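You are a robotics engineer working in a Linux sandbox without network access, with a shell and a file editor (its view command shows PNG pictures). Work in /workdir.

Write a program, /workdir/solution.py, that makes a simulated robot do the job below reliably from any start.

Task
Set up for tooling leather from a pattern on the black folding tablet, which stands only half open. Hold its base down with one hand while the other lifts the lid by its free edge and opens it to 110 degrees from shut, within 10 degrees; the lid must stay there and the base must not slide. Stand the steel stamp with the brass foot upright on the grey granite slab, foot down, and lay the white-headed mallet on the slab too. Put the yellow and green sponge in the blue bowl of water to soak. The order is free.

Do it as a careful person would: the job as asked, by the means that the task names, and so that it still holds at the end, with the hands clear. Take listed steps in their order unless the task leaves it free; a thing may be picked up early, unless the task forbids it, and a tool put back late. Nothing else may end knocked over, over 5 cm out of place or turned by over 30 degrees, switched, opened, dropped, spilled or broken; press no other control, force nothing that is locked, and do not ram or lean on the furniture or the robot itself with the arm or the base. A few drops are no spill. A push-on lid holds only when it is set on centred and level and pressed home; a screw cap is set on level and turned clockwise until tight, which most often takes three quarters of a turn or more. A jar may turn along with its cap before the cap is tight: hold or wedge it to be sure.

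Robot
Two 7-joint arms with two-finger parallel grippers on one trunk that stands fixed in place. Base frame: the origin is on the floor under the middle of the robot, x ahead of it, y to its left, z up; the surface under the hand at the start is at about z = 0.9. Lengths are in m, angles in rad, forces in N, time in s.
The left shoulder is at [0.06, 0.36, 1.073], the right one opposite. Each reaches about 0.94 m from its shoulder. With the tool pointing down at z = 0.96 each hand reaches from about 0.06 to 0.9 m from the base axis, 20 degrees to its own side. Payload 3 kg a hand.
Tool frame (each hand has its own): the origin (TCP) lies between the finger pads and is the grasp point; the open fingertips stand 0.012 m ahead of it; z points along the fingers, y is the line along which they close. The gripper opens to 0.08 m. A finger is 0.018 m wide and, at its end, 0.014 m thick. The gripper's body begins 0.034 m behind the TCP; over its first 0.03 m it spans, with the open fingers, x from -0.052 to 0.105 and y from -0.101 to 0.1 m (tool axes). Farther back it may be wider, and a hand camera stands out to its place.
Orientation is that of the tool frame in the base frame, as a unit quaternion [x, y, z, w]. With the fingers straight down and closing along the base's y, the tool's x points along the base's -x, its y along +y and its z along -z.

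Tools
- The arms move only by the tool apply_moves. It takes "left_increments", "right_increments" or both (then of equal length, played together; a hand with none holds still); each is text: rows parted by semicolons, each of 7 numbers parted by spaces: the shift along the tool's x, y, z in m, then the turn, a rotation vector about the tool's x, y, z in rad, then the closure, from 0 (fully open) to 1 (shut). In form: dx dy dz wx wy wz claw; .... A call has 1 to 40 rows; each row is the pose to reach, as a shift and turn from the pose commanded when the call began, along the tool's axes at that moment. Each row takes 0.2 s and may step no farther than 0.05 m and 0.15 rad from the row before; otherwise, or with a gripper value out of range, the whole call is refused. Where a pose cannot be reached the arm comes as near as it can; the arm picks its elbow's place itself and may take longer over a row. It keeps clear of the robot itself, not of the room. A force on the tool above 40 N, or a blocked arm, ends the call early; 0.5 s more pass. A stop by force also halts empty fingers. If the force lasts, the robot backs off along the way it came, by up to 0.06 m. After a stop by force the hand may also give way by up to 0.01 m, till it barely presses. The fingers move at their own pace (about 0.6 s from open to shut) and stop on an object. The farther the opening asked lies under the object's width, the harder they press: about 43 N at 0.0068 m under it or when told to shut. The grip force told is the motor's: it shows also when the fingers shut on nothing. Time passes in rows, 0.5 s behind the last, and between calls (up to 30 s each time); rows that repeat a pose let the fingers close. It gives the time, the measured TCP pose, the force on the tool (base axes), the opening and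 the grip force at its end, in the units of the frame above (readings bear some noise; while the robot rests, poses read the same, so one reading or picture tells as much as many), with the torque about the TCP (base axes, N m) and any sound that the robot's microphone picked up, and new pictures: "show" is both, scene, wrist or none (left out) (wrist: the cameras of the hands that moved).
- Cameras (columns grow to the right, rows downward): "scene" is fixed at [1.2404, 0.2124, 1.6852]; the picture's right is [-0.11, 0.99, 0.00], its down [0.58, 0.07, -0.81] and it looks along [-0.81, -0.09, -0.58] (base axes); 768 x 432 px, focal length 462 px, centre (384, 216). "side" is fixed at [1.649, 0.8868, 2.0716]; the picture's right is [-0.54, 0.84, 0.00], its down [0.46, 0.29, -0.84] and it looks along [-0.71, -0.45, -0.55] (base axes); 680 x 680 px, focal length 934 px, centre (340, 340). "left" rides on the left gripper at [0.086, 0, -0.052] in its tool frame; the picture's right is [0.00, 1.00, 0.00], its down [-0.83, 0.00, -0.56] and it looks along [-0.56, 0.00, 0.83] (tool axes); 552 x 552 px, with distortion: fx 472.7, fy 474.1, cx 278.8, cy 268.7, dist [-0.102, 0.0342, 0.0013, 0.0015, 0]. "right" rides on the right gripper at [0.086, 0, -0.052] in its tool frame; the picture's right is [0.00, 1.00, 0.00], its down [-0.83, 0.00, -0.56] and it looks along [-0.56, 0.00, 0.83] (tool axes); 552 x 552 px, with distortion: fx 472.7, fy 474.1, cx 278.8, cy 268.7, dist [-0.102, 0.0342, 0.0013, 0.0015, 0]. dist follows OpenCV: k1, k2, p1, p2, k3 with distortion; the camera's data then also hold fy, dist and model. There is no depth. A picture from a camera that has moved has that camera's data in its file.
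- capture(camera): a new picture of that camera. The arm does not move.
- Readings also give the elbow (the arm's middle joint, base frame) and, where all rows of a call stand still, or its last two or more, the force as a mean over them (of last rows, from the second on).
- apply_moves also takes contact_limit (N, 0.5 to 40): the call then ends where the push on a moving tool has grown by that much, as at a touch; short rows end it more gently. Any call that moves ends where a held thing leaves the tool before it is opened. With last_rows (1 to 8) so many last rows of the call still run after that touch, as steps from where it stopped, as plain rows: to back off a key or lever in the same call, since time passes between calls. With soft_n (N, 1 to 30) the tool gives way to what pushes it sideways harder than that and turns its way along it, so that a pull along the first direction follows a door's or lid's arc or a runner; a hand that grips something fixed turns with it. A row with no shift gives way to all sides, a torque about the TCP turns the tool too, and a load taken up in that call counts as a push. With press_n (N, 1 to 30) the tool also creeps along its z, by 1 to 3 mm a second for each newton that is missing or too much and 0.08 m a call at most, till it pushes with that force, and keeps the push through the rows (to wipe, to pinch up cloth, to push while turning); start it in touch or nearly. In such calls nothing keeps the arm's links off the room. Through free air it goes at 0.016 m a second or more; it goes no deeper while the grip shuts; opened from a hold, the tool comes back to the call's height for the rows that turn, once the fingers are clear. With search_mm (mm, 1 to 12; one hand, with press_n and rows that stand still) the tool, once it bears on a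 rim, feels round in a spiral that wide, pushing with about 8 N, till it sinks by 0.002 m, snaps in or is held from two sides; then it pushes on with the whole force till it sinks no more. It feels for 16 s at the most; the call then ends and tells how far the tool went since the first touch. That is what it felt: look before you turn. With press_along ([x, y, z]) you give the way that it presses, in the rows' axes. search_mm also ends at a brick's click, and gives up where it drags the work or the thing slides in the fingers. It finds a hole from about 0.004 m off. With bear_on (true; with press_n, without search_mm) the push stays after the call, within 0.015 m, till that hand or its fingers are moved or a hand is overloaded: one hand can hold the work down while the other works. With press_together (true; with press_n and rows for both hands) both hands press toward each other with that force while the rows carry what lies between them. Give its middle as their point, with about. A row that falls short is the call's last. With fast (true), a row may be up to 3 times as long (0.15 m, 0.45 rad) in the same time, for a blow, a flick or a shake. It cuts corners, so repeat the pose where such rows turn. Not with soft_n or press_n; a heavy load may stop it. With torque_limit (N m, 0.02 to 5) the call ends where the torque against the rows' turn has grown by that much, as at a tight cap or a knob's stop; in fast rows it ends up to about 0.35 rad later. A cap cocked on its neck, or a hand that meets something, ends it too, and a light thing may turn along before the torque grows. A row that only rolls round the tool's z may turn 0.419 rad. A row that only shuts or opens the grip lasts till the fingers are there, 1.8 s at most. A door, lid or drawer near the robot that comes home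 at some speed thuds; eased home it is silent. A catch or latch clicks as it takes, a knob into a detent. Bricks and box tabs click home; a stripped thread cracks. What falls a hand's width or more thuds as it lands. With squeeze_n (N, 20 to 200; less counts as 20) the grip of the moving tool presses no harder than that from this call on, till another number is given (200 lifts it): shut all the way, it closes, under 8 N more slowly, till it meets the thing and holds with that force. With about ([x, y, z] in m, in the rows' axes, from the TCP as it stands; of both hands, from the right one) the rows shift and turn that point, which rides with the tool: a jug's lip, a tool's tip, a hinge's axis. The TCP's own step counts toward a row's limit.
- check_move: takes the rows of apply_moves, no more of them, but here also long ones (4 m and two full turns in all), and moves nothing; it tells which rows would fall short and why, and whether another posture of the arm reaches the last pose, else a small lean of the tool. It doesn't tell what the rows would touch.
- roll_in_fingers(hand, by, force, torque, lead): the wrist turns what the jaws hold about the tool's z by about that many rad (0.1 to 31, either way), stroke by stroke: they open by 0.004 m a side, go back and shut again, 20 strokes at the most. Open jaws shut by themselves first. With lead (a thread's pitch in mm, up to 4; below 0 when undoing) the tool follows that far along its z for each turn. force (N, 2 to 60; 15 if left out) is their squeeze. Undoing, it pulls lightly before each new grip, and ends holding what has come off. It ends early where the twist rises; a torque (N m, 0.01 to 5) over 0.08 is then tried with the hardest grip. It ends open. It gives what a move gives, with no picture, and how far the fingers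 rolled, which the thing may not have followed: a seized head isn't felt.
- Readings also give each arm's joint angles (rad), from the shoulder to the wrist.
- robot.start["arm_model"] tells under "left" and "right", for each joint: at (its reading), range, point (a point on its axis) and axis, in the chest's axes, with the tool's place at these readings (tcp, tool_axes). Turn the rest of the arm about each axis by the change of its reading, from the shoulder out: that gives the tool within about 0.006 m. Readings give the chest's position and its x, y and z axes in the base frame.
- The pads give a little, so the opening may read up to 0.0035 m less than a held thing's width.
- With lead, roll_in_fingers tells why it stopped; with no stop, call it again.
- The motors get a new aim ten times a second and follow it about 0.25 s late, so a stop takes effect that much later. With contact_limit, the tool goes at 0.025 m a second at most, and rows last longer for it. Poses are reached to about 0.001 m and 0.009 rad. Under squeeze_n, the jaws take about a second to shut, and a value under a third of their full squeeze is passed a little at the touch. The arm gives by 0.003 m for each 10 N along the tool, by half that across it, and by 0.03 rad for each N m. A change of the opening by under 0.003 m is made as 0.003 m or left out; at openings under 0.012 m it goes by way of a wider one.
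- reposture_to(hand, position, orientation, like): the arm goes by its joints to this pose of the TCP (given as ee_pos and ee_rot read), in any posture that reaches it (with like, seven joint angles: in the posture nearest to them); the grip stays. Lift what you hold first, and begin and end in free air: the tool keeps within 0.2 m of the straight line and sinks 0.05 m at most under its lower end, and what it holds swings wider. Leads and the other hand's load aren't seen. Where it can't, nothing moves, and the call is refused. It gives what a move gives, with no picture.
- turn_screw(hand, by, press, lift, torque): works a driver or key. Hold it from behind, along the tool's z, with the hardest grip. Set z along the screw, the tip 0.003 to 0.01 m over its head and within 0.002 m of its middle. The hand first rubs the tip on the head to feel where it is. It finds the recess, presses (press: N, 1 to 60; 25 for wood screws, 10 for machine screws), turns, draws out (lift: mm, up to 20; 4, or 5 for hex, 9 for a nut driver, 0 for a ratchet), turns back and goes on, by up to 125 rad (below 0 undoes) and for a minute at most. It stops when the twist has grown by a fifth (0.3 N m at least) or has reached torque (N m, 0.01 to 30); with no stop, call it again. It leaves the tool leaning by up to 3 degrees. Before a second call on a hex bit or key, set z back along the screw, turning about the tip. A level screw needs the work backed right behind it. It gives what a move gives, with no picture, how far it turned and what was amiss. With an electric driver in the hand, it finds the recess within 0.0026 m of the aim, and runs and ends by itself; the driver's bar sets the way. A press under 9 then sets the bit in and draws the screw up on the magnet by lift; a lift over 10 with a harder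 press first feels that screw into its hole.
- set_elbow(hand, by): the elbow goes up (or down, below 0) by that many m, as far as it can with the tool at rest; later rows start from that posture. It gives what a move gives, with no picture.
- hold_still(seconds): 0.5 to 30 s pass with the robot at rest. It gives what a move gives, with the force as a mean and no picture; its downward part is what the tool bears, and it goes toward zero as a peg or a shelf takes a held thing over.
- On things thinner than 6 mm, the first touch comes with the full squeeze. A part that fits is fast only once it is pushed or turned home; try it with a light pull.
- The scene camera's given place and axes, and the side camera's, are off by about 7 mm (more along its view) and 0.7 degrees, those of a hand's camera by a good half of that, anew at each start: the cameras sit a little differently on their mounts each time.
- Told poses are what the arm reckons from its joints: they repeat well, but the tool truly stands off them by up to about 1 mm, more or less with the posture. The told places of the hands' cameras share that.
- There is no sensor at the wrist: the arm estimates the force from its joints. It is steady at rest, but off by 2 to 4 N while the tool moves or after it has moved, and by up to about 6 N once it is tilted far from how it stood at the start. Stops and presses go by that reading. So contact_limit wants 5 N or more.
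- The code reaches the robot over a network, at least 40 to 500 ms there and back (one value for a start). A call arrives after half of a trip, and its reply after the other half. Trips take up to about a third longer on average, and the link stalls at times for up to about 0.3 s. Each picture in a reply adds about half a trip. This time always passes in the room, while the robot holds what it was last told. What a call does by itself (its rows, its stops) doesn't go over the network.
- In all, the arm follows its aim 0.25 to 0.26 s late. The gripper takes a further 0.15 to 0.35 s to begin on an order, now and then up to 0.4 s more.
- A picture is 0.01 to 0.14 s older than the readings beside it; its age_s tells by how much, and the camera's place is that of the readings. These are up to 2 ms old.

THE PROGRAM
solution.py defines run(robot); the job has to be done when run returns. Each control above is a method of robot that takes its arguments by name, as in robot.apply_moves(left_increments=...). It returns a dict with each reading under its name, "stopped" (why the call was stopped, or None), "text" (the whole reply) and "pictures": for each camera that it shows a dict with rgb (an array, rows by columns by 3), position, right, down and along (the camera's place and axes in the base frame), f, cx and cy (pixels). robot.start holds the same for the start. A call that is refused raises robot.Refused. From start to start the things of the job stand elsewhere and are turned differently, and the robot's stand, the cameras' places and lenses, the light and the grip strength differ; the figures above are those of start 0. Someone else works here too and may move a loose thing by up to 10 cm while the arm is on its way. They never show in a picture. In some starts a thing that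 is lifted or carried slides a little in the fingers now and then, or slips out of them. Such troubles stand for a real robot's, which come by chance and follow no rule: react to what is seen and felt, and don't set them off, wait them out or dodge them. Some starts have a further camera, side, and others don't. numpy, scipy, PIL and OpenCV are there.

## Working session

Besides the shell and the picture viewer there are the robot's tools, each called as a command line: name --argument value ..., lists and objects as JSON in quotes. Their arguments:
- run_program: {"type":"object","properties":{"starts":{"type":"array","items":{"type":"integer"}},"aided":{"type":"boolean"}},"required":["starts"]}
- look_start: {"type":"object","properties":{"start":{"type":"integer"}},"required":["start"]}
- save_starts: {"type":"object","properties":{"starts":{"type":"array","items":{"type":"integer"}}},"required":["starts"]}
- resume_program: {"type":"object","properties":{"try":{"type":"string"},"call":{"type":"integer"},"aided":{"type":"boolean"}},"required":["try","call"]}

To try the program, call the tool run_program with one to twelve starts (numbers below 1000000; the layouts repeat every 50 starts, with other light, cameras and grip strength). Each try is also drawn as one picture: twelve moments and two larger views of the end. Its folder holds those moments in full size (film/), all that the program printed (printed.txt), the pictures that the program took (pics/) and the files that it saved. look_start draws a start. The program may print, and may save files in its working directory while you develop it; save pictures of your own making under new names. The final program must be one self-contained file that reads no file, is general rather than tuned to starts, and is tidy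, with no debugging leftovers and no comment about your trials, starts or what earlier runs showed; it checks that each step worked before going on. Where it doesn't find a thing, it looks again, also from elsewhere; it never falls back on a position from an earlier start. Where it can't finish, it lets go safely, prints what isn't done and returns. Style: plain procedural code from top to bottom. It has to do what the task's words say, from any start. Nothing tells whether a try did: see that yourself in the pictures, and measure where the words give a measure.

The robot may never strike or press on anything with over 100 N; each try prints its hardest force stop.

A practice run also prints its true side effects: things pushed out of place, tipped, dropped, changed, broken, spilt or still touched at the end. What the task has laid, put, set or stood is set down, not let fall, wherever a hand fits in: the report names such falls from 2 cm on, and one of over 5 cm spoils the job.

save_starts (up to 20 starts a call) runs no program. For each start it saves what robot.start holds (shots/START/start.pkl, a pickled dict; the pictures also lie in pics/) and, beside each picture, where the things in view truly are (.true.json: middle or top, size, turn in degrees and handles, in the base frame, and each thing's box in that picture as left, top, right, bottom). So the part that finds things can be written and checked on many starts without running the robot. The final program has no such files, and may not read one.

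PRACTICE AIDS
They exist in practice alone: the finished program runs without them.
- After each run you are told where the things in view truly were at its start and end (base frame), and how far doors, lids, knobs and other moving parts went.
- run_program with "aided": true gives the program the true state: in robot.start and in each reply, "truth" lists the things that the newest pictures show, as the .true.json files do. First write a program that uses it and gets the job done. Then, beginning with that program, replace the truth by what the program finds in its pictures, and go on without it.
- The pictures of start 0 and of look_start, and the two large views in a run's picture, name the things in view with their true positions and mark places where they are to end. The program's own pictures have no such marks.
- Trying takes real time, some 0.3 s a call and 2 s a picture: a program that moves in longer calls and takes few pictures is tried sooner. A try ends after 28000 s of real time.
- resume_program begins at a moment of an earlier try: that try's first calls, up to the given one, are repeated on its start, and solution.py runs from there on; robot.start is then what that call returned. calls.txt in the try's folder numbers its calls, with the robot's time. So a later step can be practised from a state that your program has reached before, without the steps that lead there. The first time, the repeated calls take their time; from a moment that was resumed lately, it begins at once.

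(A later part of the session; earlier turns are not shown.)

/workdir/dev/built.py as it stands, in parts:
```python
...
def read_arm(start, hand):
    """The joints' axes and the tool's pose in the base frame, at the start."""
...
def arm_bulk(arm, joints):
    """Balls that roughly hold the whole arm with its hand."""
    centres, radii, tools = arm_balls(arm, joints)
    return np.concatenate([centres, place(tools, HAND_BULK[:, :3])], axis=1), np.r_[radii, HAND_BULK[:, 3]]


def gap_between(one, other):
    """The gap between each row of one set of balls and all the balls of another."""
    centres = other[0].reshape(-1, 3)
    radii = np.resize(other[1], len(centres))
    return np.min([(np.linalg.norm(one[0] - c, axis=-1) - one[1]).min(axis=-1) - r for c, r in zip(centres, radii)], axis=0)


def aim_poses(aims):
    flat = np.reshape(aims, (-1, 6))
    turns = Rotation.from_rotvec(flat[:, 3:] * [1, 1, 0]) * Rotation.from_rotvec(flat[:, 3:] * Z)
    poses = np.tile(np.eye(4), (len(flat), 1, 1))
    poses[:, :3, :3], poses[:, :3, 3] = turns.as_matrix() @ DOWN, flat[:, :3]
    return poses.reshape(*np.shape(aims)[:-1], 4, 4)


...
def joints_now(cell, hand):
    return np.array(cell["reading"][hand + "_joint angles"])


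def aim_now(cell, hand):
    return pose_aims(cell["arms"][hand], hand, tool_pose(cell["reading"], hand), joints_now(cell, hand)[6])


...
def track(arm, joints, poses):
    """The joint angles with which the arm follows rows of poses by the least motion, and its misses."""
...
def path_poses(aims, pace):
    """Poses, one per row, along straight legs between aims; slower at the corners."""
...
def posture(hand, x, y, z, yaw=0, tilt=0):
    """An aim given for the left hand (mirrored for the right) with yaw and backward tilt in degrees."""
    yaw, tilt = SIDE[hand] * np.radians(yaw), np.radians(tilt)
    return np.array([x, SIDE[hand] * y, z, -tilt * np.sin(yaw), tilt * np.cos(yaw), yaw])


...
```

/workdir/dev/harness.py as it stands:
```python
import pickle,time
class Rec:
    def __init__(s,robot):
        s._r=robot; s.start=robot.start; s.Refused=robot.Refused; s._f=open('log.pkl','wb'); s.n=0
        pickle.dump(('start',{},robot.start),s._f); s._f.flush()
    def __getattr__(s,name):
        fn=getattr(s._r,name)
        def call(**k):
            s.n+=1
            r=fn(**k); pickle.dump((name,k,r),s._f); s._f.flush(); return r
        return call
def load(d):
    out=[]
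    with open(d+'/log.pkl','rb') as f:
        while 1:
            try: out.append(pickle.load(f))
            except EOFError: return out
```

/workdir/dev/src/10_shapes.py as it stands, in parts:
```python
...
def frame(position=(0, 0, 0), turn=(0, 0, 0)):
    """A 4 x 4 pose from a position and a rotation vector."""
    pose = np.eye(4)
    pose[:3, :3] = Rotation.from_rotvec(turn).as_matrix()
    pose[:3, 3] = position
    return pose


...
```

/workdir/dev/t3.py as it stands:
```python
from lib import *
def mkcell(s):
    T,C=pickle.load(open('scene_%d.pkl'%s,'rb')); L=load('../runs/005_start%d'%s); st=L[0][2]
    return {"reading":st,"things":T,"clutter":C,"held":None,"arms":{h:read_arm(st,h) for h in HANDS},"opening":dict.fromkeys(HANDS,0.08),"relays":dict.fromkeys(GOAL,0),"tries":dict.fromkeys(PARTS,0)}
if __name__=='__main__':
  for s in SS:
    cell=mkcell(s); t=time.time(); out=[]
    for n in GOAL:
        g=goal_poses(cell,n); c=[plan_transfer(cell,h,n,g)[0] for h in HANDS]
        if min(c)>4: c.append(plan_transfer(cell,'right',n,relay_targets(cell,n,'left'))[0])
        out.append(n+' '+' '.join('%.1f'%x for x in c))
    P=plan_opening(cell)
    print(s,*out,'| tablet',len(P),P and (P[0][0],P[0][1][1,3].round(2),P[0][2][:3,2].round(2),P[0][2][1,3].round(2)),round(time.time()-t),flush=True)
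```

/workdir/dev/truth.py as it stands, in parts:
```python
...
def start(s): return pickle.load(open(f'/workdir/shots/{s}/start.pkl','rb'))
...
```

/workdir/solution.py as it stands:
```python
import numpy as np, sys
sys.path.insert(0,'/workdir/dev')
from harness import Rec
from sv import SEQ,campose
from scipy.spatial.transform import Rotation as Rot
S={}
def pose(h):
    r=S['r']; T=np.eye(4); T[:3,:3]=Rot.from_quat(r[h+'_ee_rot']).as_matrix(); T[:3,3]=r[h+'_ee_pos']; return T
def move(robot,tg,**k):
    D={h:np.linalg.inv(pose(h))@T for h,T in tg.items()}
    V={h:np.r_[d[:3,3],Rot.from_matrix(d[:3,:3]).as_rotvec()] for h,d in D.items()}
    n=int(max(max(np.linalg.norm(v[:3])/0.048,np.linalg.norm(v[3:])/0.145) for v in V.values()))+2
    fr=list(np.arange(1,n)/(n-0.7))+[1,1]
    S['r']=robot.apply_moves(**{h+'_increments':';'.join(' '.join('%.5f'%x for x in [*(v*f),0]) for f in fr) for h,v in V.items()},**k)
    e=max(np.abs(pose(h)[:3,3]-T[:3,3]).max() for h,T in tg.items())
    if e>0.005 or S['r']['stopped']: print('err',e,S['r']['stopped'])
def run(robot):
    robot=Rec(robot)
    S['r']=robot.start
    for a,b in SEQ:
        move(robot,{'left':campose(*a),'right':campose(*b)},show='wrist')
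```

View /workdir/start0/pics/000_side.png

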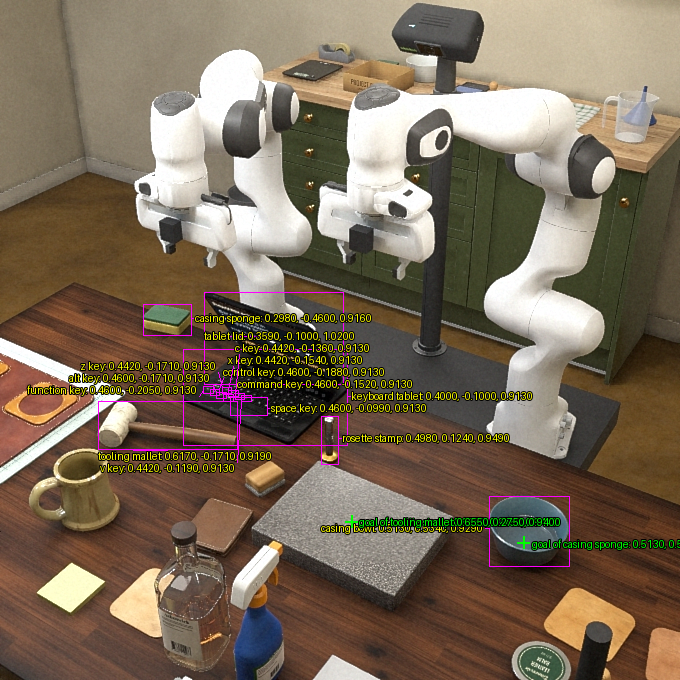

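```bash
cd /workdir/dev; cat sv.py; cat > t4.py <<'EOF'
from t3 import *
cell=mkcell(0)
for k,s in enumerate(SURVEY):
    for h in HANDS:
        p=aim_poses(posture(h,*s)); cam=p@frame((0.086,0,-0.052)); al=p[:3,:3]@[-0.56,0,0.83]
        hit=cam[:3,3]+al*(0.9-cam[2,3])/al[2]
        print(k,h,'z',p[:3,2],'cam',cam[:3,3],'hit',hit[:2])
for s in range(0,60,3):
    st=start(s); cell['reading']=st; cell['arms']={h:read_arm(st,h) for h in HANDS}
    tr={}
    for h in HANDS:
        aims=[aim_now(cell,h)]+[posture(h,*SURVEY[k]) for k in SURVEY_ORDER[h]]
        tr[h]=[path_poses([a,b],1.0) for a,b in zip(aims[:-1],aims[1:])]
    J={h:joints_now(cell,h)[None] for h in HANDS}; out=[]
    for i in range(6):
        n=max(len(tr[h][i]) for h in HANDS); B={}
        sl=[]
        for h in HANDS:
            P=tr[h][i][np.minimum(np.arange(n),len(tr[h][i])-1)]
            t,m=track(cell['arms'][h],J[h],P[None]); J[h]=t[:,-1]; B[h]=arm_bulk(cell['arms'][h],t[0]); a=cell['arms'][h]
            sl.append(min(np.minimum(t[0]-a['range'][:,0],a['range'][:,1]-t[0]).min(),t[0][:,3].min()-0.75))
        g=min(gap_between((B['left'][0][j:j+1],B['left'][1]),(B['right'][0][j:j+1],B['right'][1]))[0] for j in range(n))
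        out.append('%d:%.2f/%.2f'%(n,g,min(sl)))
    print(s,st['left_ee_pos'],st['right_ee_pos'],*out)
EOF
python t4.py
```

```text
from kin0 import *
SEQ=[(([0.30,0.44,1.44],0,14),([0.28,-0.10,1.45],0,14)),
     (([0.42,0.62,1.38],-70,32),([0.50,-0.12,1.35],0,16)),
     (([0.52,0.40,1.35],0,14),([0.54,-0.16,1.37],-80,32)),
     (([0.48,0.12,1.35],0,16),([0.30,-0.46,1.44],0,12)),
     (([0.44,0.14,1.40],80,32),([0.44,-0.64,1.38],70,32)),
     (([0.26,0.10,1.45],0,14),([0.52,-0.44,1.35],0,14))]
if __name__=='__main__':
  for i,h in enumerate(('left','right')):
    m=st['arm_model'][h];q=m['at']
    for a in SEQ:
        T=campose(*a[i]);q,e=track(m,q,T);print(h,T[:3,3],q,round(e,4))
0 left z [-0.3584  0.     -0.9336] cam [0.2983 0.45   1.4394] hit [0.4229 0.45  ]
0 right z [-0.3584  0.     -0.9336] cam [ 0.2983 -0.45    1.4394] hit [ 0.4229 -0.45  ]
1 left z [-0.0119  0.0328 -0.9994] cam [0.4312 0.6291 1.38  ] hit [0.5338 0.3471]
1 right z [-0.0119 -0.0328 -0.9994] cam [ 0.4312 -0.6291  1.38  ] hit [ 0.5338 -0.3471]
2 left z [-0.342   0.     -0.9397] cam [0.517  0.42   1.3533] hit [0.63 0.42]
2 right z [-0.342   0.     -0.9397] cam [ 0.517  -0.42    1.3533] hit [ 0.63 -0.42]
3 left z [-0.309   0.     -0.9511] cam [0.4843 0.12   1.351 ] hit [0.6137 0.12  ]
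3 right z [-0.309   0.     -0.9511] cam [ 0.4843 -0.12    1.351 ] hit [ 0.6137 -0.12  ]
4 left z [-0.0061 -0.0344 -0.9994] cam [0.4854 0.1471 1.385 ] hit [0.538  0.4457]
4 right z [-0.0061  0.0344 -0.9994] cam [ 0.4854 -0.1471  1.385 ] hit [ 0.538  -0.4457]
5 left z [-0.342   0.     -0.9397] cam [0.267  0.1    1.4483] hit [0.4037 0.1   ]
5 right z [-0.342   0.     -0.9397] cam [ 0.267  -0.1     1.4483] hit [ 0.4037 -0.1   ]
0 [0.4763, 0.2008, 1.3376] [0.5305, -0.1529, 1.2823] 9:0.16/0.79 13:0.34/0.47 15:0.40/0.41 15:0.32/0.46 15:0.41/0.37 15:0.25/0.41
3 [0.4993, 0.2134, 1.3497] [0.4825, -0.3, 1.3043] 9:0.30/0.79 13:0.34/0.47 15:0.40/0.45 15:0.32/0.46 15:0.41/0.36 15:0.27/0.40
6 [0.507, 0.2819, 1.2935] [0.5414, -0.1559, 1.3126] 8:0.23/0.77 13:0.33/0.46 15:0.41/0.41 15:0.32/0.46 15:0.41/0.38 15:0.25/0.42
9 [0.5483, 0.2249, 1.3048] [0.5417, -0.2764, 1.345] 10:0.29/0.77 13:0.34/0.47 15:0.40/0.44 15:0.32/0.46 15:0.41/0.36 15:0.26/0.40
12 [0.5633, 0.3466, 1.3147] [0.5558, -0.228, 1.3325] 8:0.32/0.74 13:0.33/0.47 15:0.41/0.43 15:0.32/0.46 15:0.41/0.38 15:0.26/0.42
15 [0.4789, 0.2175, 1.301] [0.554, -0.3078, 1.2801] 10:0.32/0.79 13:0.34/0.47 15:0.40/0.45 15:0.32/0.46 15:0.41/0.36 15:0.27/0.40
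18 [0.6123, 0.3135, 1.2897] [0.529, -0.2429, 1.3114] 9:0.32/0.76 13:0.33/0.47 15:0.41/0.44 15:0.32/0.47 15:0.41/0.38 15:0.26/0.42
21 [0.4682, 0.1271, 1.3408] [0.5548, -0.3643, 1.3401] 11:0.29/0.78 13:0.34/0.47 15:0.40/0.44 15:0.32/0.46 15:0.41/0.34 15:0.26/0.39
24 [0.4297, 0.2264, 1.3438] [0.5342, -0.1286, 1.3324] 8:0.17/0.68 13:0.34/0.46 15:0.40/0.41 15:0.32/0.46 15:0.41/0.36 15:0.25/0.40
27 [0.5366, 0.2042, 1.3376] [0.5696, -0.3479, 1.2955] 11:0.33/0.77 13:0.34/0.47 15:0.40/0.44 15:0.32/0.46 15:0.41/0.35 15:0.26/0.40
30 [0.462, 0.1471, 1.3306] [0.4909, -0.2583, 1.3067] 10:0.20/0.79 13:0.34/0.47 15:0.40/0.44 15:0.32/0.46 15:0.41/0.32 15:0.26/0.36
33 [0.4396, 0.205, 1.3174] [0.5243, -0.2354, 1.2987] 8:0.24/0.79 13:0.34/0.47 15:0.40/0.44 15:0.32/0.46 15:0.41/0.36 15:0.26/0.40
36 [0.5175, 0.3338, 1.3249] [0.4825, -0.0566, 1.2796] 7:0.19/0.79 13:0.33/0.46 15:0.41/0.38 15:0.32/0.45 15:0.41/0.39 15:0.24/0.43
39 [0.4846, 0.2216, 1.3456] [0.4557, -0.1661, 1.2926] 8:0.19/0.79 13:0.34/0.47 15:0.40/0.42 15:0.32/0.46 15:0.41/0.37 15:0.26/0.41
42 [0.4652, 0.1391, 1.3334] [0.5276, -0.2542, 1.3774] 11:0.19/0.66 13:0.34/0.46 15:0.40/0.44 15:0.32/0.46 15:0.41/0.32 15:0.26/0.37
45 [0.4987, 0.1511, 1.349] [0.4726, -0.2253, 1.3702] 11:0.17/0.78 13:0.34/0.47 15:0.40/0.44 15:0.32/0.46 15:0.41/0.35 15:0.26/0.39
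48 [0.4188, 0.2454, 1.3861] [0.4706, -0.1185, 1.3201] 7:0.17/0.79 13:0.34/0.46 15:0.40/0.41 15:0.32/0.46 15:0.41/0.36 15:0.25/0.40
51 [0.5492, 0.2451, 1.3545] [0.5528, -0.2436, 1.3504] 9:0.28/0.68 13:0.34/0.46 15:0.40/0.43 15:0.32/0.46 15:0.41/0.37 15:0.26/0.41
54 [0.5151, 0.2975, 1.3808] [0.5525, -0.1522, 1.3137] 8:0.25/0.73 13:0.34/0.47 15:0.40/0.41 15:0.32/0.46 15:0.41/0.37 15:0.25/0.42
57 [0.5085, 0.1939, 1.2875] [0.536, -0.146, 1.3069] 10:0.14/0.79 13:0.34/0.46 15:0.40/0.41 15:0.32/0.46 15:0.41/0.37 15:0.25/0.41
```

```bash
cd /workdir/dev; cat > footer.py <<'EOF'


# ===== DEV FOOTER =====
import sys as _sys, time as _time, pickle as _pickle, traceback as _tb
_sys.path.insert(0, '/workdir/dev')
from harness import Rec as _Rec
_log = None
_cell = {}
def _say(*a):
    print(*a, file=_log, flush=True)
def _fmt(v):
    if isinstance(v, np.ndarray):
        if v.shape == (4, 4): return 'P%s%s' % (v[:3, 3].round(4).tolist(), Rotation.from_matrix(v[:3, :3]).as_rotvec(degrees=True).round(1).tolist())
        return str(v.round(3).tolist()) if v.size <= 7 else 'A%s' % (v.shape,)
    if isinstance(v, dict):
        if 'robot' in v: return ''
        if 'name' in v: return '<%s %.2f %s%s>' % (v['name'], v.get('score', -1), _fmt(v['pose']) if 'pose' in v else '', ' L%.1f' % np.degrees(v['lid']) if 'lid' in v else '')
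        return '{..}'
    if isinstance(v, (list, tuple)): return '[' + ','.join(_fmt(x) for x in v[:4]) + ']'
    if isinstance(v, float): return '%.4f' % v
    return str(v)
_depth = [0]
def _wrap(name):
    fn = globals()[name]
    def w(*a, **k):
        if a and isinstance(a[0], dict) and 'robot' in a[0]: _cell['c'] = a[0]
        c = _cell.get('c'); pad = '  ' * _depth[0]
        if name in _BIG: _say(pad + '>%s #%s t=%s' % (name, c['robot'].n, c['reading'].get('time')), *[_fmt(x) for x in a])
        _depth[0] += 1; t = _time.process_time()
        try:
            r = fn(*a, **k)
        except Exception as e:
            _say(pad + '!%s %r' % (name, e)); raise
        finally:
            _depth[0] -= 1
        extra = ''
        if name in ('feel_down', 'set_opening', 'follow'):
            h = a[1]; R = c['reading']; extra = '%s pos %s F %s w %s' % (h, R[h + '_ee_pos'], R[h + '_wrist_force'], R[h + '_gripper_width'])
        if name == 'refine' and _depth[0] and _inq[0]: return r
        if name != 'follow' or True: _say(pad + '<%s #%s' % (name, c['robot'].n if c else ''), _fmt(r) if name not in ('look_in_hand',) else '', extra, ('cpu %.1f' % (_time.process_time() - t)) if _time.process_time() - t > 2 else '')
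        return r
    if name == 'search':
        def w2(*a, **k):
            _inq[0] = True
            try: return w(*a, **k)
            finally: _inq[0] = False
        globals()[name] = w2
    else: globals()[name] = w
_inq = [False]
_BIG = [n for n in ('survey', 'transfer', 'pick', 'carry', 'set_down', 'open_lid', 'find_again', 'look_in_hand', 'travel', 'recover', 'inspect', 'retreat', 'stand_up', 'let_go') if n in globals()]
for _n in _BIG + [n for n in ('search', 'refine', 'choose_transfer', 'feel_down', 'set_opening', 'follow', 'confirm', 'is_done') if n in globals()]: _wrap(_n)
_run = run
def run(robot):
    global _log
    _log = open('trace.txt', 'w')
    r = _Rec(robot)
    try:
        _run(r)
    except Exception:
        _say(_tb.format_exc()); print(_tb.format_exc()[-300:])
    finally:
        c = _cell.get('c')
        if c: _pickle.dump({k: v for k, v in c.items() if k != 'robot'}, open('cell.pkl', 'wb'))
EOF
cat > build.sh <<'EOF'
#!/bin/bash
cd /workdir/dev
if [ "$1" = final ]; then python - <<'P'
import glob
open('/workdir/solution.py','w').write(''.join(open(f).read() for f in sorted(glob.glob('/workdir/dev/src/*.py'))).rstrip()+'\n')
P
else cat src/*.py footer.py > ../solution.py; fi
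cd ..; python -c "import solution"
EOF
chmod +x build.sh; ./build.sh
```

```text
(no output)
```

run_program --starts '[0,2]'

```text
start 0: the program ran to its end; ended at 367 s after 197 calls; force stops 0; side effects: water bowl was pushed out of place; water bowl is still touched; sponge is still touched; picture: runs/006_start0/film.png
truly, at the start (base frame, m): keyboard tablet middle [0.4, -0.1, 0.913], turned -90.0 degrees; tablet lid middle [0.359, -0.1, 1.02], turned to 59.8 degrees (shut 0.0, open 126.0); rosette stamp middle [0.498, 0.124, 0.949], turned -2.0 degrees; granite tooling slab top [0.655, 0.275, 0.94], turned -90.0 degrees; tooling mallet middle [0.617, -0.171, 0.919], turned -67.0 degrees; casing sponge middle [0.298, -0.46, 0.916]; casing bowl middle [0.513, 0.534, 0.929], turned -172.0 degrees; command key middle [0.46, -0.152, 0.913], slid to -0.0 (shut 0.0, open 0.002); alt key middle [0.46, -0.171, 0.913], slid to -0.0 (shut 0.0, open 0.002); control key middle [0.46, -0.188, 0.913], slid to -0.0 (shut 0.0, open 0.002); function key middle [0.46, -0.205, 0.913], slid to -0.0 (shut 0.0, open 0.002); x key middle [0.442, -0.154, 0.913], slid to -0.0 (shut 0.0, open 0.002); space key middle [0.46, -0.099, 0.913], slid to -0.0 (shut 0.0, open 0.002); c key middle [0.442, -0.136, 0.913], slid to -0.0 (shut 0.0, open 0.002); z key middle [0.442, -0.171, 0.913], slid to -0.0 (shut 0.0, open 0.002); v key middle [0.442, -0.119, 0.913], slid to -0.0 (shut 0.0, open 0.002)
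truly, at the end (base frame, m): keyboard tablet middle [0.4, -0.1, 0.913], turned -90.0 degrees; tablet lid middle [0.359, -0.1, 1.02], turned to 59.8 degrees (shut 0.0, open 126.0); rosette stamp middle [0.72, 0.38, 0.989], turned 2.0 degrees; granite tooling slab top [0.655, 0.275, 0.94], turned -90.0 degrees; tooling mallet middle [0.595, 0.275, 0.959], turned -79.0 degrees; casing sponge middle [0.335, 0.101, 1.381]; casing bowl middle [0.332, 0.101, 1.369], turned 129.0 degrees; crystal stopper middle [0.782, -0.572, 1.107], turned -47.0 degrees; leather coaster middle [0.68, -0.467, 0.911], turned -90.0 degrees; crystal decanter middle [0.782, -0.572, 1.002], turned -47.0 degrees; cut glass tumbler middle [0.678, -0.674, 0.958], turned -69.0 degrees; function key middle [0.46, -0.205, 0.913], slid to -0.0 (shut 0.0, open 0.002); control key middle [0.46, -0.188, 0.913], slid to -0.0 (shut 0.0, open 0.002); leather bar mat middle [0.784, -0.571, 0.908], turned -90.0 degrees; shift key middle [0.442, -0.197, 0.913], slid to -0.0 (shut 0.0, open 0.002)
truly, parts that move: tablet lid turns from 0 (shut) to 126 (open) degrees: 59.8 at the start, 59.8 to 59.8 on the way, 59.8 at the end; command key slides from 0 (shut) to 2 (open) mm: -0 at the start, -0 to -0 on the way, -0 at the end; alt key slides from 0 (shut) to 2 (open) mm: -0 at the start, -0 to -0 on the way, -0 at the end; control key slides from 0 (shut) to 2 (open) mm: -0 at the start, -0 to -0 on the way, -0 at the end; function key slides from 0 (shut) to 2 (open) mm: -0 at the start, -0 to -0 on the way, -0 at the end; x key slides from 0 (shut) to 2 (open) mm: -0 at the start, -0 to -0 on the way, -0 at the end; space key slides from 0 (shut) to 2 (open) mm: -0 at the start, -0 to -0 on the way, -0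 at the end; c key slides from 0 (shut) to 2 (open) mm: -0 at the start, -0 to -0 on the way, -0 at the end
on.py", line 1178, in transfer
    find_again(cell, name, hand)
    ~~~~~~~~~~^^^^^^^^^^^^^^^^^^
  File "solution.py", line 1351, in w
    r = fn(*a, **k)
  File "solution.py", line 862, in find_again
    raise RuntimeError(f"the {name} is not to be seen")
RuntimeError: the sponge is not to be seen

start 2: the program ran to its end; ended at 399 s after 217 calls; force stops 0; side effects: water bowl was pushed out of place; water bowl is still touched; picture: runs/006_start2/film.png
truly, at the start (base frame, m): keyboard tablet middle [0.381, -0.13, 0.913], turned 106.0 degrees; tablet lid middle [0.42, -0.119, 1.02], turned to 59.8 degrees (shut 0.0, open 126.0); rosette stamp middle [0.493, 0.177, 0.949], turned -119.0 degrees; granite tooling slab top [0.655, 0.275, 0.94], turned -90.0 degrees; tooling mallet middle [0.645, -0.146, 0.919], turned -98.0 degrees; casing sponge middle [0.428, -0.402, 0.916]; casing bowl middle [0.412, 0.54, 0.929], turned -135.0 degrees; next key middle [0.418, -0.155, 0.913], slid to -0.0 (shut 0.0, open 0.002); play key middle [0.414, -0.139, 0.913], slid to -0.0 (shut 0.0, open 0.002); granite tooling slab middle [0.655, 0.275, 0.92], turned -90.0 degrees; mute key middle [0.423, -0.172, 0.913], slid to -0.0 (shut 0.0, open 0.002); back key middle [0.409, -0.122, 0.913], slid to -0.0 (shut 0.0, open 0.002); quiet key middle [0.428, -0.189, 0.913], slid to -0.0 (shut 0.0, open 0.002); nine key middle [0.402, -0.158, 0.913], slid to -0.0 (shut 0.0, open 0.002); zero key middle [0.407, -0.174, 0.913], slid to -0.0 (shut 0.0, open 0.002); eight key middle [0.397, -0.141, 0.913], slid to -0.0 (shut 0.0, open 0.002)
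truly, at the end (base frame, m): keyboard tablet middle [0.381, -0.13, 0.913], turned 106.0 degrees; tablet lid middle [0.42, -0.119, 1.02], turned to 59.8 degrees (shut 0.0, open 126.0); rosette stamp middle [0.588, 0.18, 0.989], turned -109.0 degrees; granite tooling slab top [0.655, 0.275, 0.94], turned -90.0 degrees; tooling mallet middle [0.645, -0.146, 0.919], turned -98.0 degrees; casing sponge middle [0.332, 0.1, 1.373]; casing bowl middle [0.33, 0.1, 1.367], turned 11.0 degrees; crystal stopper middle [0.782, -0.572, 1.107], turned -47.0 degrees; leather coaster middle [0.681, -0.467, 0.911], turned -90.0 degrees; crystal decanter middle [0.782, -0.572, 1.002], turned -47.0 degrees; cut glass tumbler middle [0.678, -0.674, 0.958], turned -69.0 degrees; lock key middle [0.438, -0.223, 0.913], slid to -0.0 (shut 0.0, open 0.002); delete key middle [0.421, -0.226, 0.913], slid to -0.0 (shut 0.0, open 0.002); close bracket key middle [0.404, -0.232, 0.913], slid to -0.0 (shut 0.0, open 0.002); loud key middle [0.433, -0.206, 0.913], slid to -0.0 (shut 0.0, open 0.002); leather bar mat middle [0.785, -0.571, 0.908], turned -90.0 degrees
truly, parts that move: tablet lid turns from 0 (shut) to 126 (open) degrees: 59.8 at the start, 59.8 to 59.8 on the way, 59.8 at the end; next key slides from 0 (shut) to 2 (open) mm: -0 at the start, -0 to -0 on the way, -0 at the end; play key slides from 0 (shut) to 2 (open) mm: -0 at the start, -0 to -0 on the way, -0 at the end; mute key slides from 0 (shut) to 2 (open) mm: -0 at the start, -0 to -0 on the way, -0 at the end; back key slides from 0 (shut) to 2 (open) mm: -0 at the start, -0 to -0 on the way, -0 at the end; quiet key slides from 0 (shut) to 2 (open) mm: -0 at the start, -0 to -0 on the way, -0 at the end; nine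 key slides from 0 (shut) to 2 (open) mm: -0 at the start, -0 to -0 on the way, -0 at the end; zero key slides from 0 (shut) to 2 (open) mm: -0 at the start, -0 to -0 on the way, -0 at the end
on.py", line 1178, in transfer
    find_again(cell, name, hand)
    ~~~~~~~~~~^^^^^^^^^^^^^^^^^^
  File "solution.py", line 1351, in w
    r = fn(*a, **k)
  File "solution.py", line 862, in find_again
    raise RuntimeError(f"the {name} is not to be seen")
RuntimeError: the sponge is not to be seen
```

```bash
cd /workdir; cut -c1-210 runs/006_start0/trace.txt | head -150
```

```text
>survey #0 t=0.0 
  <search #30 <tablet 0.97 P[0.3993, -0.0976, 0.9][0.0, 0.0, -0.2] L59.5>  
  <search #30 <slab 0.98 P[0.6534, 0.275, 0.9][0.0, 0.0, 90.0]>  
  <search #30 <bowl 0.99 P[0.513, 0.5345, 0.9][0.0, 0.0, -2.4]>  
  <search #30 <sponge 1.00 P[0.2979, -0.4565, 0.916][0.0, 0.0, 102.0]>  
  <search #30 <mallet 0.82 P[0.6588, -0.2674, 0.925][-3.0, 2.0, 112.7]>  
  <search #30 <stamp 0.95 P[0.497, 0.1253, 0.9][0.0, 0.0, -4.7]>  
<survey #30 None  cpu 19.4
<is_done #30 False  
>transfer #30 t=35.8  mallet
  <choose_transfer #30 [right,P[0.0429, 0.0, 0.002][-0.0, 168.0, -0.0],False]  
  >travel #30 t=35.8  left [0.38, 0.52, 1.3, -0.0, 0.0, 0.0]
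    <follow #31 None left pos [0.3805, 0.5194, 1.3002] F [0.6, 0.5, 0.6] w 0.08 
  <travel #31 None  
  >pick #31 t=59.3  right mallet P[0.0429, 0.0, 0.002][-0.0, 168.0, -0.0]
    >travel #31 t=59.3  right [0.647, -0.239, 1.004, 0.145, 0.061, 1.968]
      <follow #32 None right pos [0.6476, -0.2404, 1.0047] F [-0.5, 1.3, 1.1] w 0.0501 
    <travel #32 None  
      <refine #34 <mallet 0.97 P[0.659, -0.2666, 0.925][-3.0, 2.0, 112.5]>  
    <confirm #34 True  
    <follow #35 None right pos [0.6457, -0.2323, 0.9639] F [0.5, 0.6, 1.7] w 0.0501 
      <refine #37 <mallet 0.89 P[0.6584, -0.2668, 0.925][-3.0, 2.0, 112.2]>  
    <confirm #37 True  
    <follow #38 None right pos [0.6423, -0.2273, 0.9246] F [-1.5, 1.6, 0.0] w 0.0501 
    <set_opening #39 0.0235 right pos [0.6423, -0.2273, 0.9245] F [-0.8, 1.8, 0.0] w 0.0235 
  <pick #40 True  
  <follow #41 None right pos [0.6426, -0.2272, 0.9494] F [-1.1, 2.1, -6.0] w 0.0235 
  >look_in_hand #41 t=76.5 
    <refine #43 <mallet 0.14 P[0.6588, -0.2675, 0.9496][-3.1, 1.9, 112.0]>  
  <look_in_hand #43   
  >carry #43 t=77.6  [A(46, 4, 4),A(46,)] 0.0300
    <follow #45 None right pos [0.6072, 0.2148, 0.9957] F [-0.3, -0.3, -2.6] w 0.0235 
  <carry #45 P[0.6133, 0.172, 0.965][-2.6, 2.2, 99.9]  cpu 5.5
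  >look_in_hand #45 t=91.0 
    <refine #47 <mallet 0.02 P[0.6143, 0.1736, 0.9967][-2.5, 2.6, 99.7]>  
  <look_in_hand #47   
  <follow #48 None right pos [0.6055, 0.2136, 0.9959] F [-0.3, 2.9, -3.6] w 0.0235 
  >set_down #48 t=93.2  P[0.6133, 0.172, 0.965][-2.6, 2.2, 99.9] 0.0120
    <follow #49 None right pos [0.6062, 0.215, 0.9768] F [-1.3, 0.8, -2.7] w 0.0235 
    <feel_down #50 True right pos [0.6058, 0.2148, 0.9646] F [-2.9, 1.1, -2.2] w 0.0235 
    >let_go #50 t=97.0 
      <set_opening #51 0.0495 right pos [0.6057, 0.2148, 0.9647] F [-2.9, 1.2, 0.3] w 0.0495 
      <follow #53 None right pos [0.6076, 0.2052, 1.0233] F [-1.5, 1.6, -0.1] w 0.0495 
    <let_go #53 None  
  <set_down #53 None  
    <refine #55 <mallet 0.95 P[0.615, 0.1724, 0.9649][-2.8, 2.1, 100.6]>  
  <confirm #55 True  
<transfer #55 None  cpu 6.5
<is_done #55 True  
<is_done #55 False  
>transfer #55 t=102.9  stamp
  <choose_transfer #55 [left,P[0.0, 0.0, 0.078][152.0, 96.3, 0.0],False]  
  >travel #55 t=102.9  right [0.38, -0.52, 1.3, 0.0, 0.0, -0.0]
    <follow #57 None right pos [0.3793, -0.5193, 1.3033] F [-2.1, 4.0, -0.4] w 0.0495 
  <travel #57 None  
  >pick #57 t=110.7  left stamp P[0.0, 0.0, 0.078][152.0, 96.3, 0.0]
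    >travel #57 t=110.7  left [0.497, 0.125, 1.058, 0.0, -0.0, -2.094]
      <follow #59 None left pos [0.4971, 0.1245, 1.0588] F [0.1, -0.4, 0.9] w 0.0601 
    <travel #59 None  
      <refine #61 <stamp 0.80 P[0.4991, 0.1247, 0.9][0.0, 0.0, -2.2]>  
    <confirm #61 True  
    <follow #62 None left pos [0.4994, 0.1248, 1.0177] F [0.1, 0.1, 0.9] w 0.0601 
      <refine #64 <stamp 0.73 P[0.4997, 0.1253, 0.9][0.0, 0.0, -4.1]>  
    <confirm #64 True  
    <follow #65 None left pos [0.4993, 0.1251, 0.978] F [0.8, -0.4, 0.7] w 0.0601 
    <set_opening #66 0.0146 left pos [0.4993, 0.1252, 0.9781] F [1.1, -0.6, 0.7] w 0.0146 
  <pick #67 True  
  <follow #68 None left pos [0.4993, 0.1252, 1.0028] F [1.2, -0.3, -2.9] w 0.0146 
  >look_in_hand #68 t=129.1 
    <refine #70 <stamp 0.49 P[0.4971, 0.1202, 0.9172][-1.1, 0.4, -4.1]>  
  <look_in_hand #70   
  >carry #70 t=130.2  [A(96, 4, 4),A(96,)] 0.0300
    <follow #72 None left pos [0.7193, 0.3781, 1.1146] F [-0.3, -1.3, -1.8] w 0.0146 
  <carry #72 P[0.7185, 0.3749, 0.94][0.0, 0.0, -0.0]  cpu 4.3
  >look_in_hand #72 t=141.8 
    <refine #74 <stamp 0.46 P[0.7171, 0.372, 1.0255][-0.0, 0.0, -0.1]>  
  <look_in_hand #74   
  <follow #75 None left pos [0.7208, 0.3812, 1.1151] F [-0.1, -1.5, -2.0] w 0.0146 
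  >set_down #75 t=143.9  P[0.7185, 0.3749, 0.94][0.0, 0.0, -0.0] 0.0120
    <follow #76 None left pos [0.7203, 0.3801, 1.0405] F [0.4, 0.6, -1.2] w 0.0146 
    <feel_down #77 False left pos [0.7202, 0.3803, 1.0186] F [0.9, -0.5, 2.7] w 0.0146 
    >let_go #77 t=149.6 
      <set_opening #78 0.0601 left pos [0.7199, 0.3804, 1.0172] F [0.8, -0.5, 0.8] w 0.0601 
      <follow #80 None left pos [0.7201, 0.3793, 1.0772] F [0.5, -1.0, -1.5] w 0.0601 
    <let_go #80 None  
  <set_down #80 None  
    <refine #82 <stamp 0.52 P[0.7187, 0.3762, 0.9293][-0.1, 0.1, 0.6]>  
  <confirm #82 False  
  >find_again #82 t=156.1  stamp left
    >travel #82 t=156.1  left [0.598, 0.372, 1.25, 0.0, 0.0, 0.022]
      <follow #84 None left pos [0.5981, 0.3711, 1.2504] F [0.8, 0.5, -0.3] w 0.0601 
    <travel #84 None  
    >travel #86 t=163.4  left [0.66, 0.269, 1.25, 0.0, 0.0, 1.069]
      <follow #87 None left pos [0.6603, 0.269, 1.2498] F [-0.5, 1.0, 0.0] w 0.0601 
    <travel #87 None  
    >travel #89 t=168.1  left [0.656, 0.477, 1.25, 0.0, 0.0, -1.025]
      <follow #91 None left pos [0.6553, 0.4778, 1.2501] F [0.4, 0.4, 0.0] w 0.0601 
    <travel #91 None  
    <search #93 <stamp 0.82 P[0.7189, 0.3804, 0.94][0.0, 0.0, 3.3]>  cpu 2.0
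  <find_again #93 None  cpu 2.4
<transfer #93 None  cpu 7.9
<is_done #93 True  
<is_done #93 False  
>transfer #93 t=175.3  sponge
  <choose_transfer #93 [right,P[0.0, 0.0, 0.008][0.8, 171.6, 12.0],True]  
  >travel #93 t=175.3  left [0.38, 0.52, 1.3, -0.0, 0.0, 0.0]
    <follow #94 None left pos [0.3797, 0.5195, 1.3012] F [1.5, -0.1, 0.2] w 0.0601 
  <travel #94 None  
  >pick #94 t=181.9  right sponge P[0.0, 0.0, 0.008][0.8, 171.6, 12.0]
    >travel #94 t=181.9  right [0.311, -0.465, 1.002, 0.108, 0.165, 1.771]
      <follow #96 None right pos [0.3102, -0.464, 1.0023] F [-1.7, 0.5, 1.3] w 0.0796 
    <travel #96 None  
      <refine #98 <sponge 0.93 P[0.2989, -0.458, 0.916][0.0, 0.0, 102.5]>  
    <confirm #98 True  
    <follow #99 None right pos [0.3053, -0.4627, 0.9639] F [-0.9, 3.7, -0.3] w 0.0796 
      <refine #101 <sponge 0.73 P[0.2987, -0.4579, 0.916][0.0, 0.0, 102.5]>  
    <confirm #101 True  
    <follow #102 None right pos [0.299, -0.4571, 0.9234] F [-0.8, 2.1, -0.3] w 0.0796 
    <set_opening #103 0.0273 right pos [0.2985, -0.4576, 0.9245] F [-2.6, 2.4, 2.3] w 0.0273 
  <pick #104 True  
  <follow #105 None right pos [0.2996, -0.4573, 0.9484] F [-1.0, 0.3, -0.1] w 0.0235 
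  >look_in_hand #105 t=203.4 
    <refine #107 <sponge 0.48 P[0.299, -0.4581, 0.9357][-0.2, 0.3, 102.4]>  
  <look_in_hand #107   
  >carry #107 t=204.5  [A(150, 4, 4),A(150,)] 0.0350
    <follow #109 None right pos [0.6413, -0.0908, 0.963] F [-3.9, 0.1, 0.0] w 0.0226 
  <carry #109 P[0.64, -0.09, 0.916][0.0, 0.0, 60.0]  cpu 3.6
  >look_in_hand #109 t=217.3 
    <refine #111 <sponge 0.54 P[0.6399, -0.0902, 0.9503][-0.7, 0.9, 60.1]>  
  <look_in_hand #111   
  <follow #112 None right pos [0.6408, -0.0905, 0.9632] F [-3.7, 0.6, -2.0] w 0.0226 
  >set_down #112 t=219.4  P[0.64, -0.09, 0.916][0.0, 0.0, 60.0] 0.0120
    <follow #113 None right pos [0.6408, -0.0901, 0.9408] F [-0.7, 1.7, -1.0] w 0.0226 
    <feel_down #114 True right pos [0.6411, -0.0897, 0.9246] F [-2.6, 2.2, 2.2] w 0.0227 
    >let_go #114 t=223.7 
      <set_opening #115 0.0723 right pos [0.6411, -0.09, 0.9237] F [-2.8, 2.4, 1.1] w 0.0723 
      <follow #117 None right pos [0.6439, -0.1027, 0.9822] F [-3.3, 0.2, -1.0] w 0.0723 
    <let_go #117 None  
  <set_down #117 None  
    <refine #119 <sponge 0.37 P[0.6414, -0.0881, 0.9118][0.1, -0.0, 60.4]>  
  <confirm #119 False  
  >find_again #119 t=229.8  sponge right
    >travel #119 t=229.8  right [0.532, -0.14, 1.25, 0.0, 0.0, 0.436]
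      <follow #120 None right pos [0.5294, -0.1383, 1.2503] F [-2.7, 2.8, -0.9] w 0.0723 
    <travel #120 None  
    >travel #122 t=234.0  right [0.542, -0.02, 1.25, 0.0, 0.0, -0.611]
      <follow #123 None right pos [0.5417, -0.0205, 1.2492] F [-1.1, 3.1, 2.0] w 0.0723 
    <travel #123 None  
    >travel #125 t=238.6  right [0.63, -0.209, 1.25, 0.0, 0.0, 1.484]
      <follow #127 None right pos [0.6294, -0.2087, 1.2499] F [-0.7, 0.6, 0.1] w 0.0723 
```

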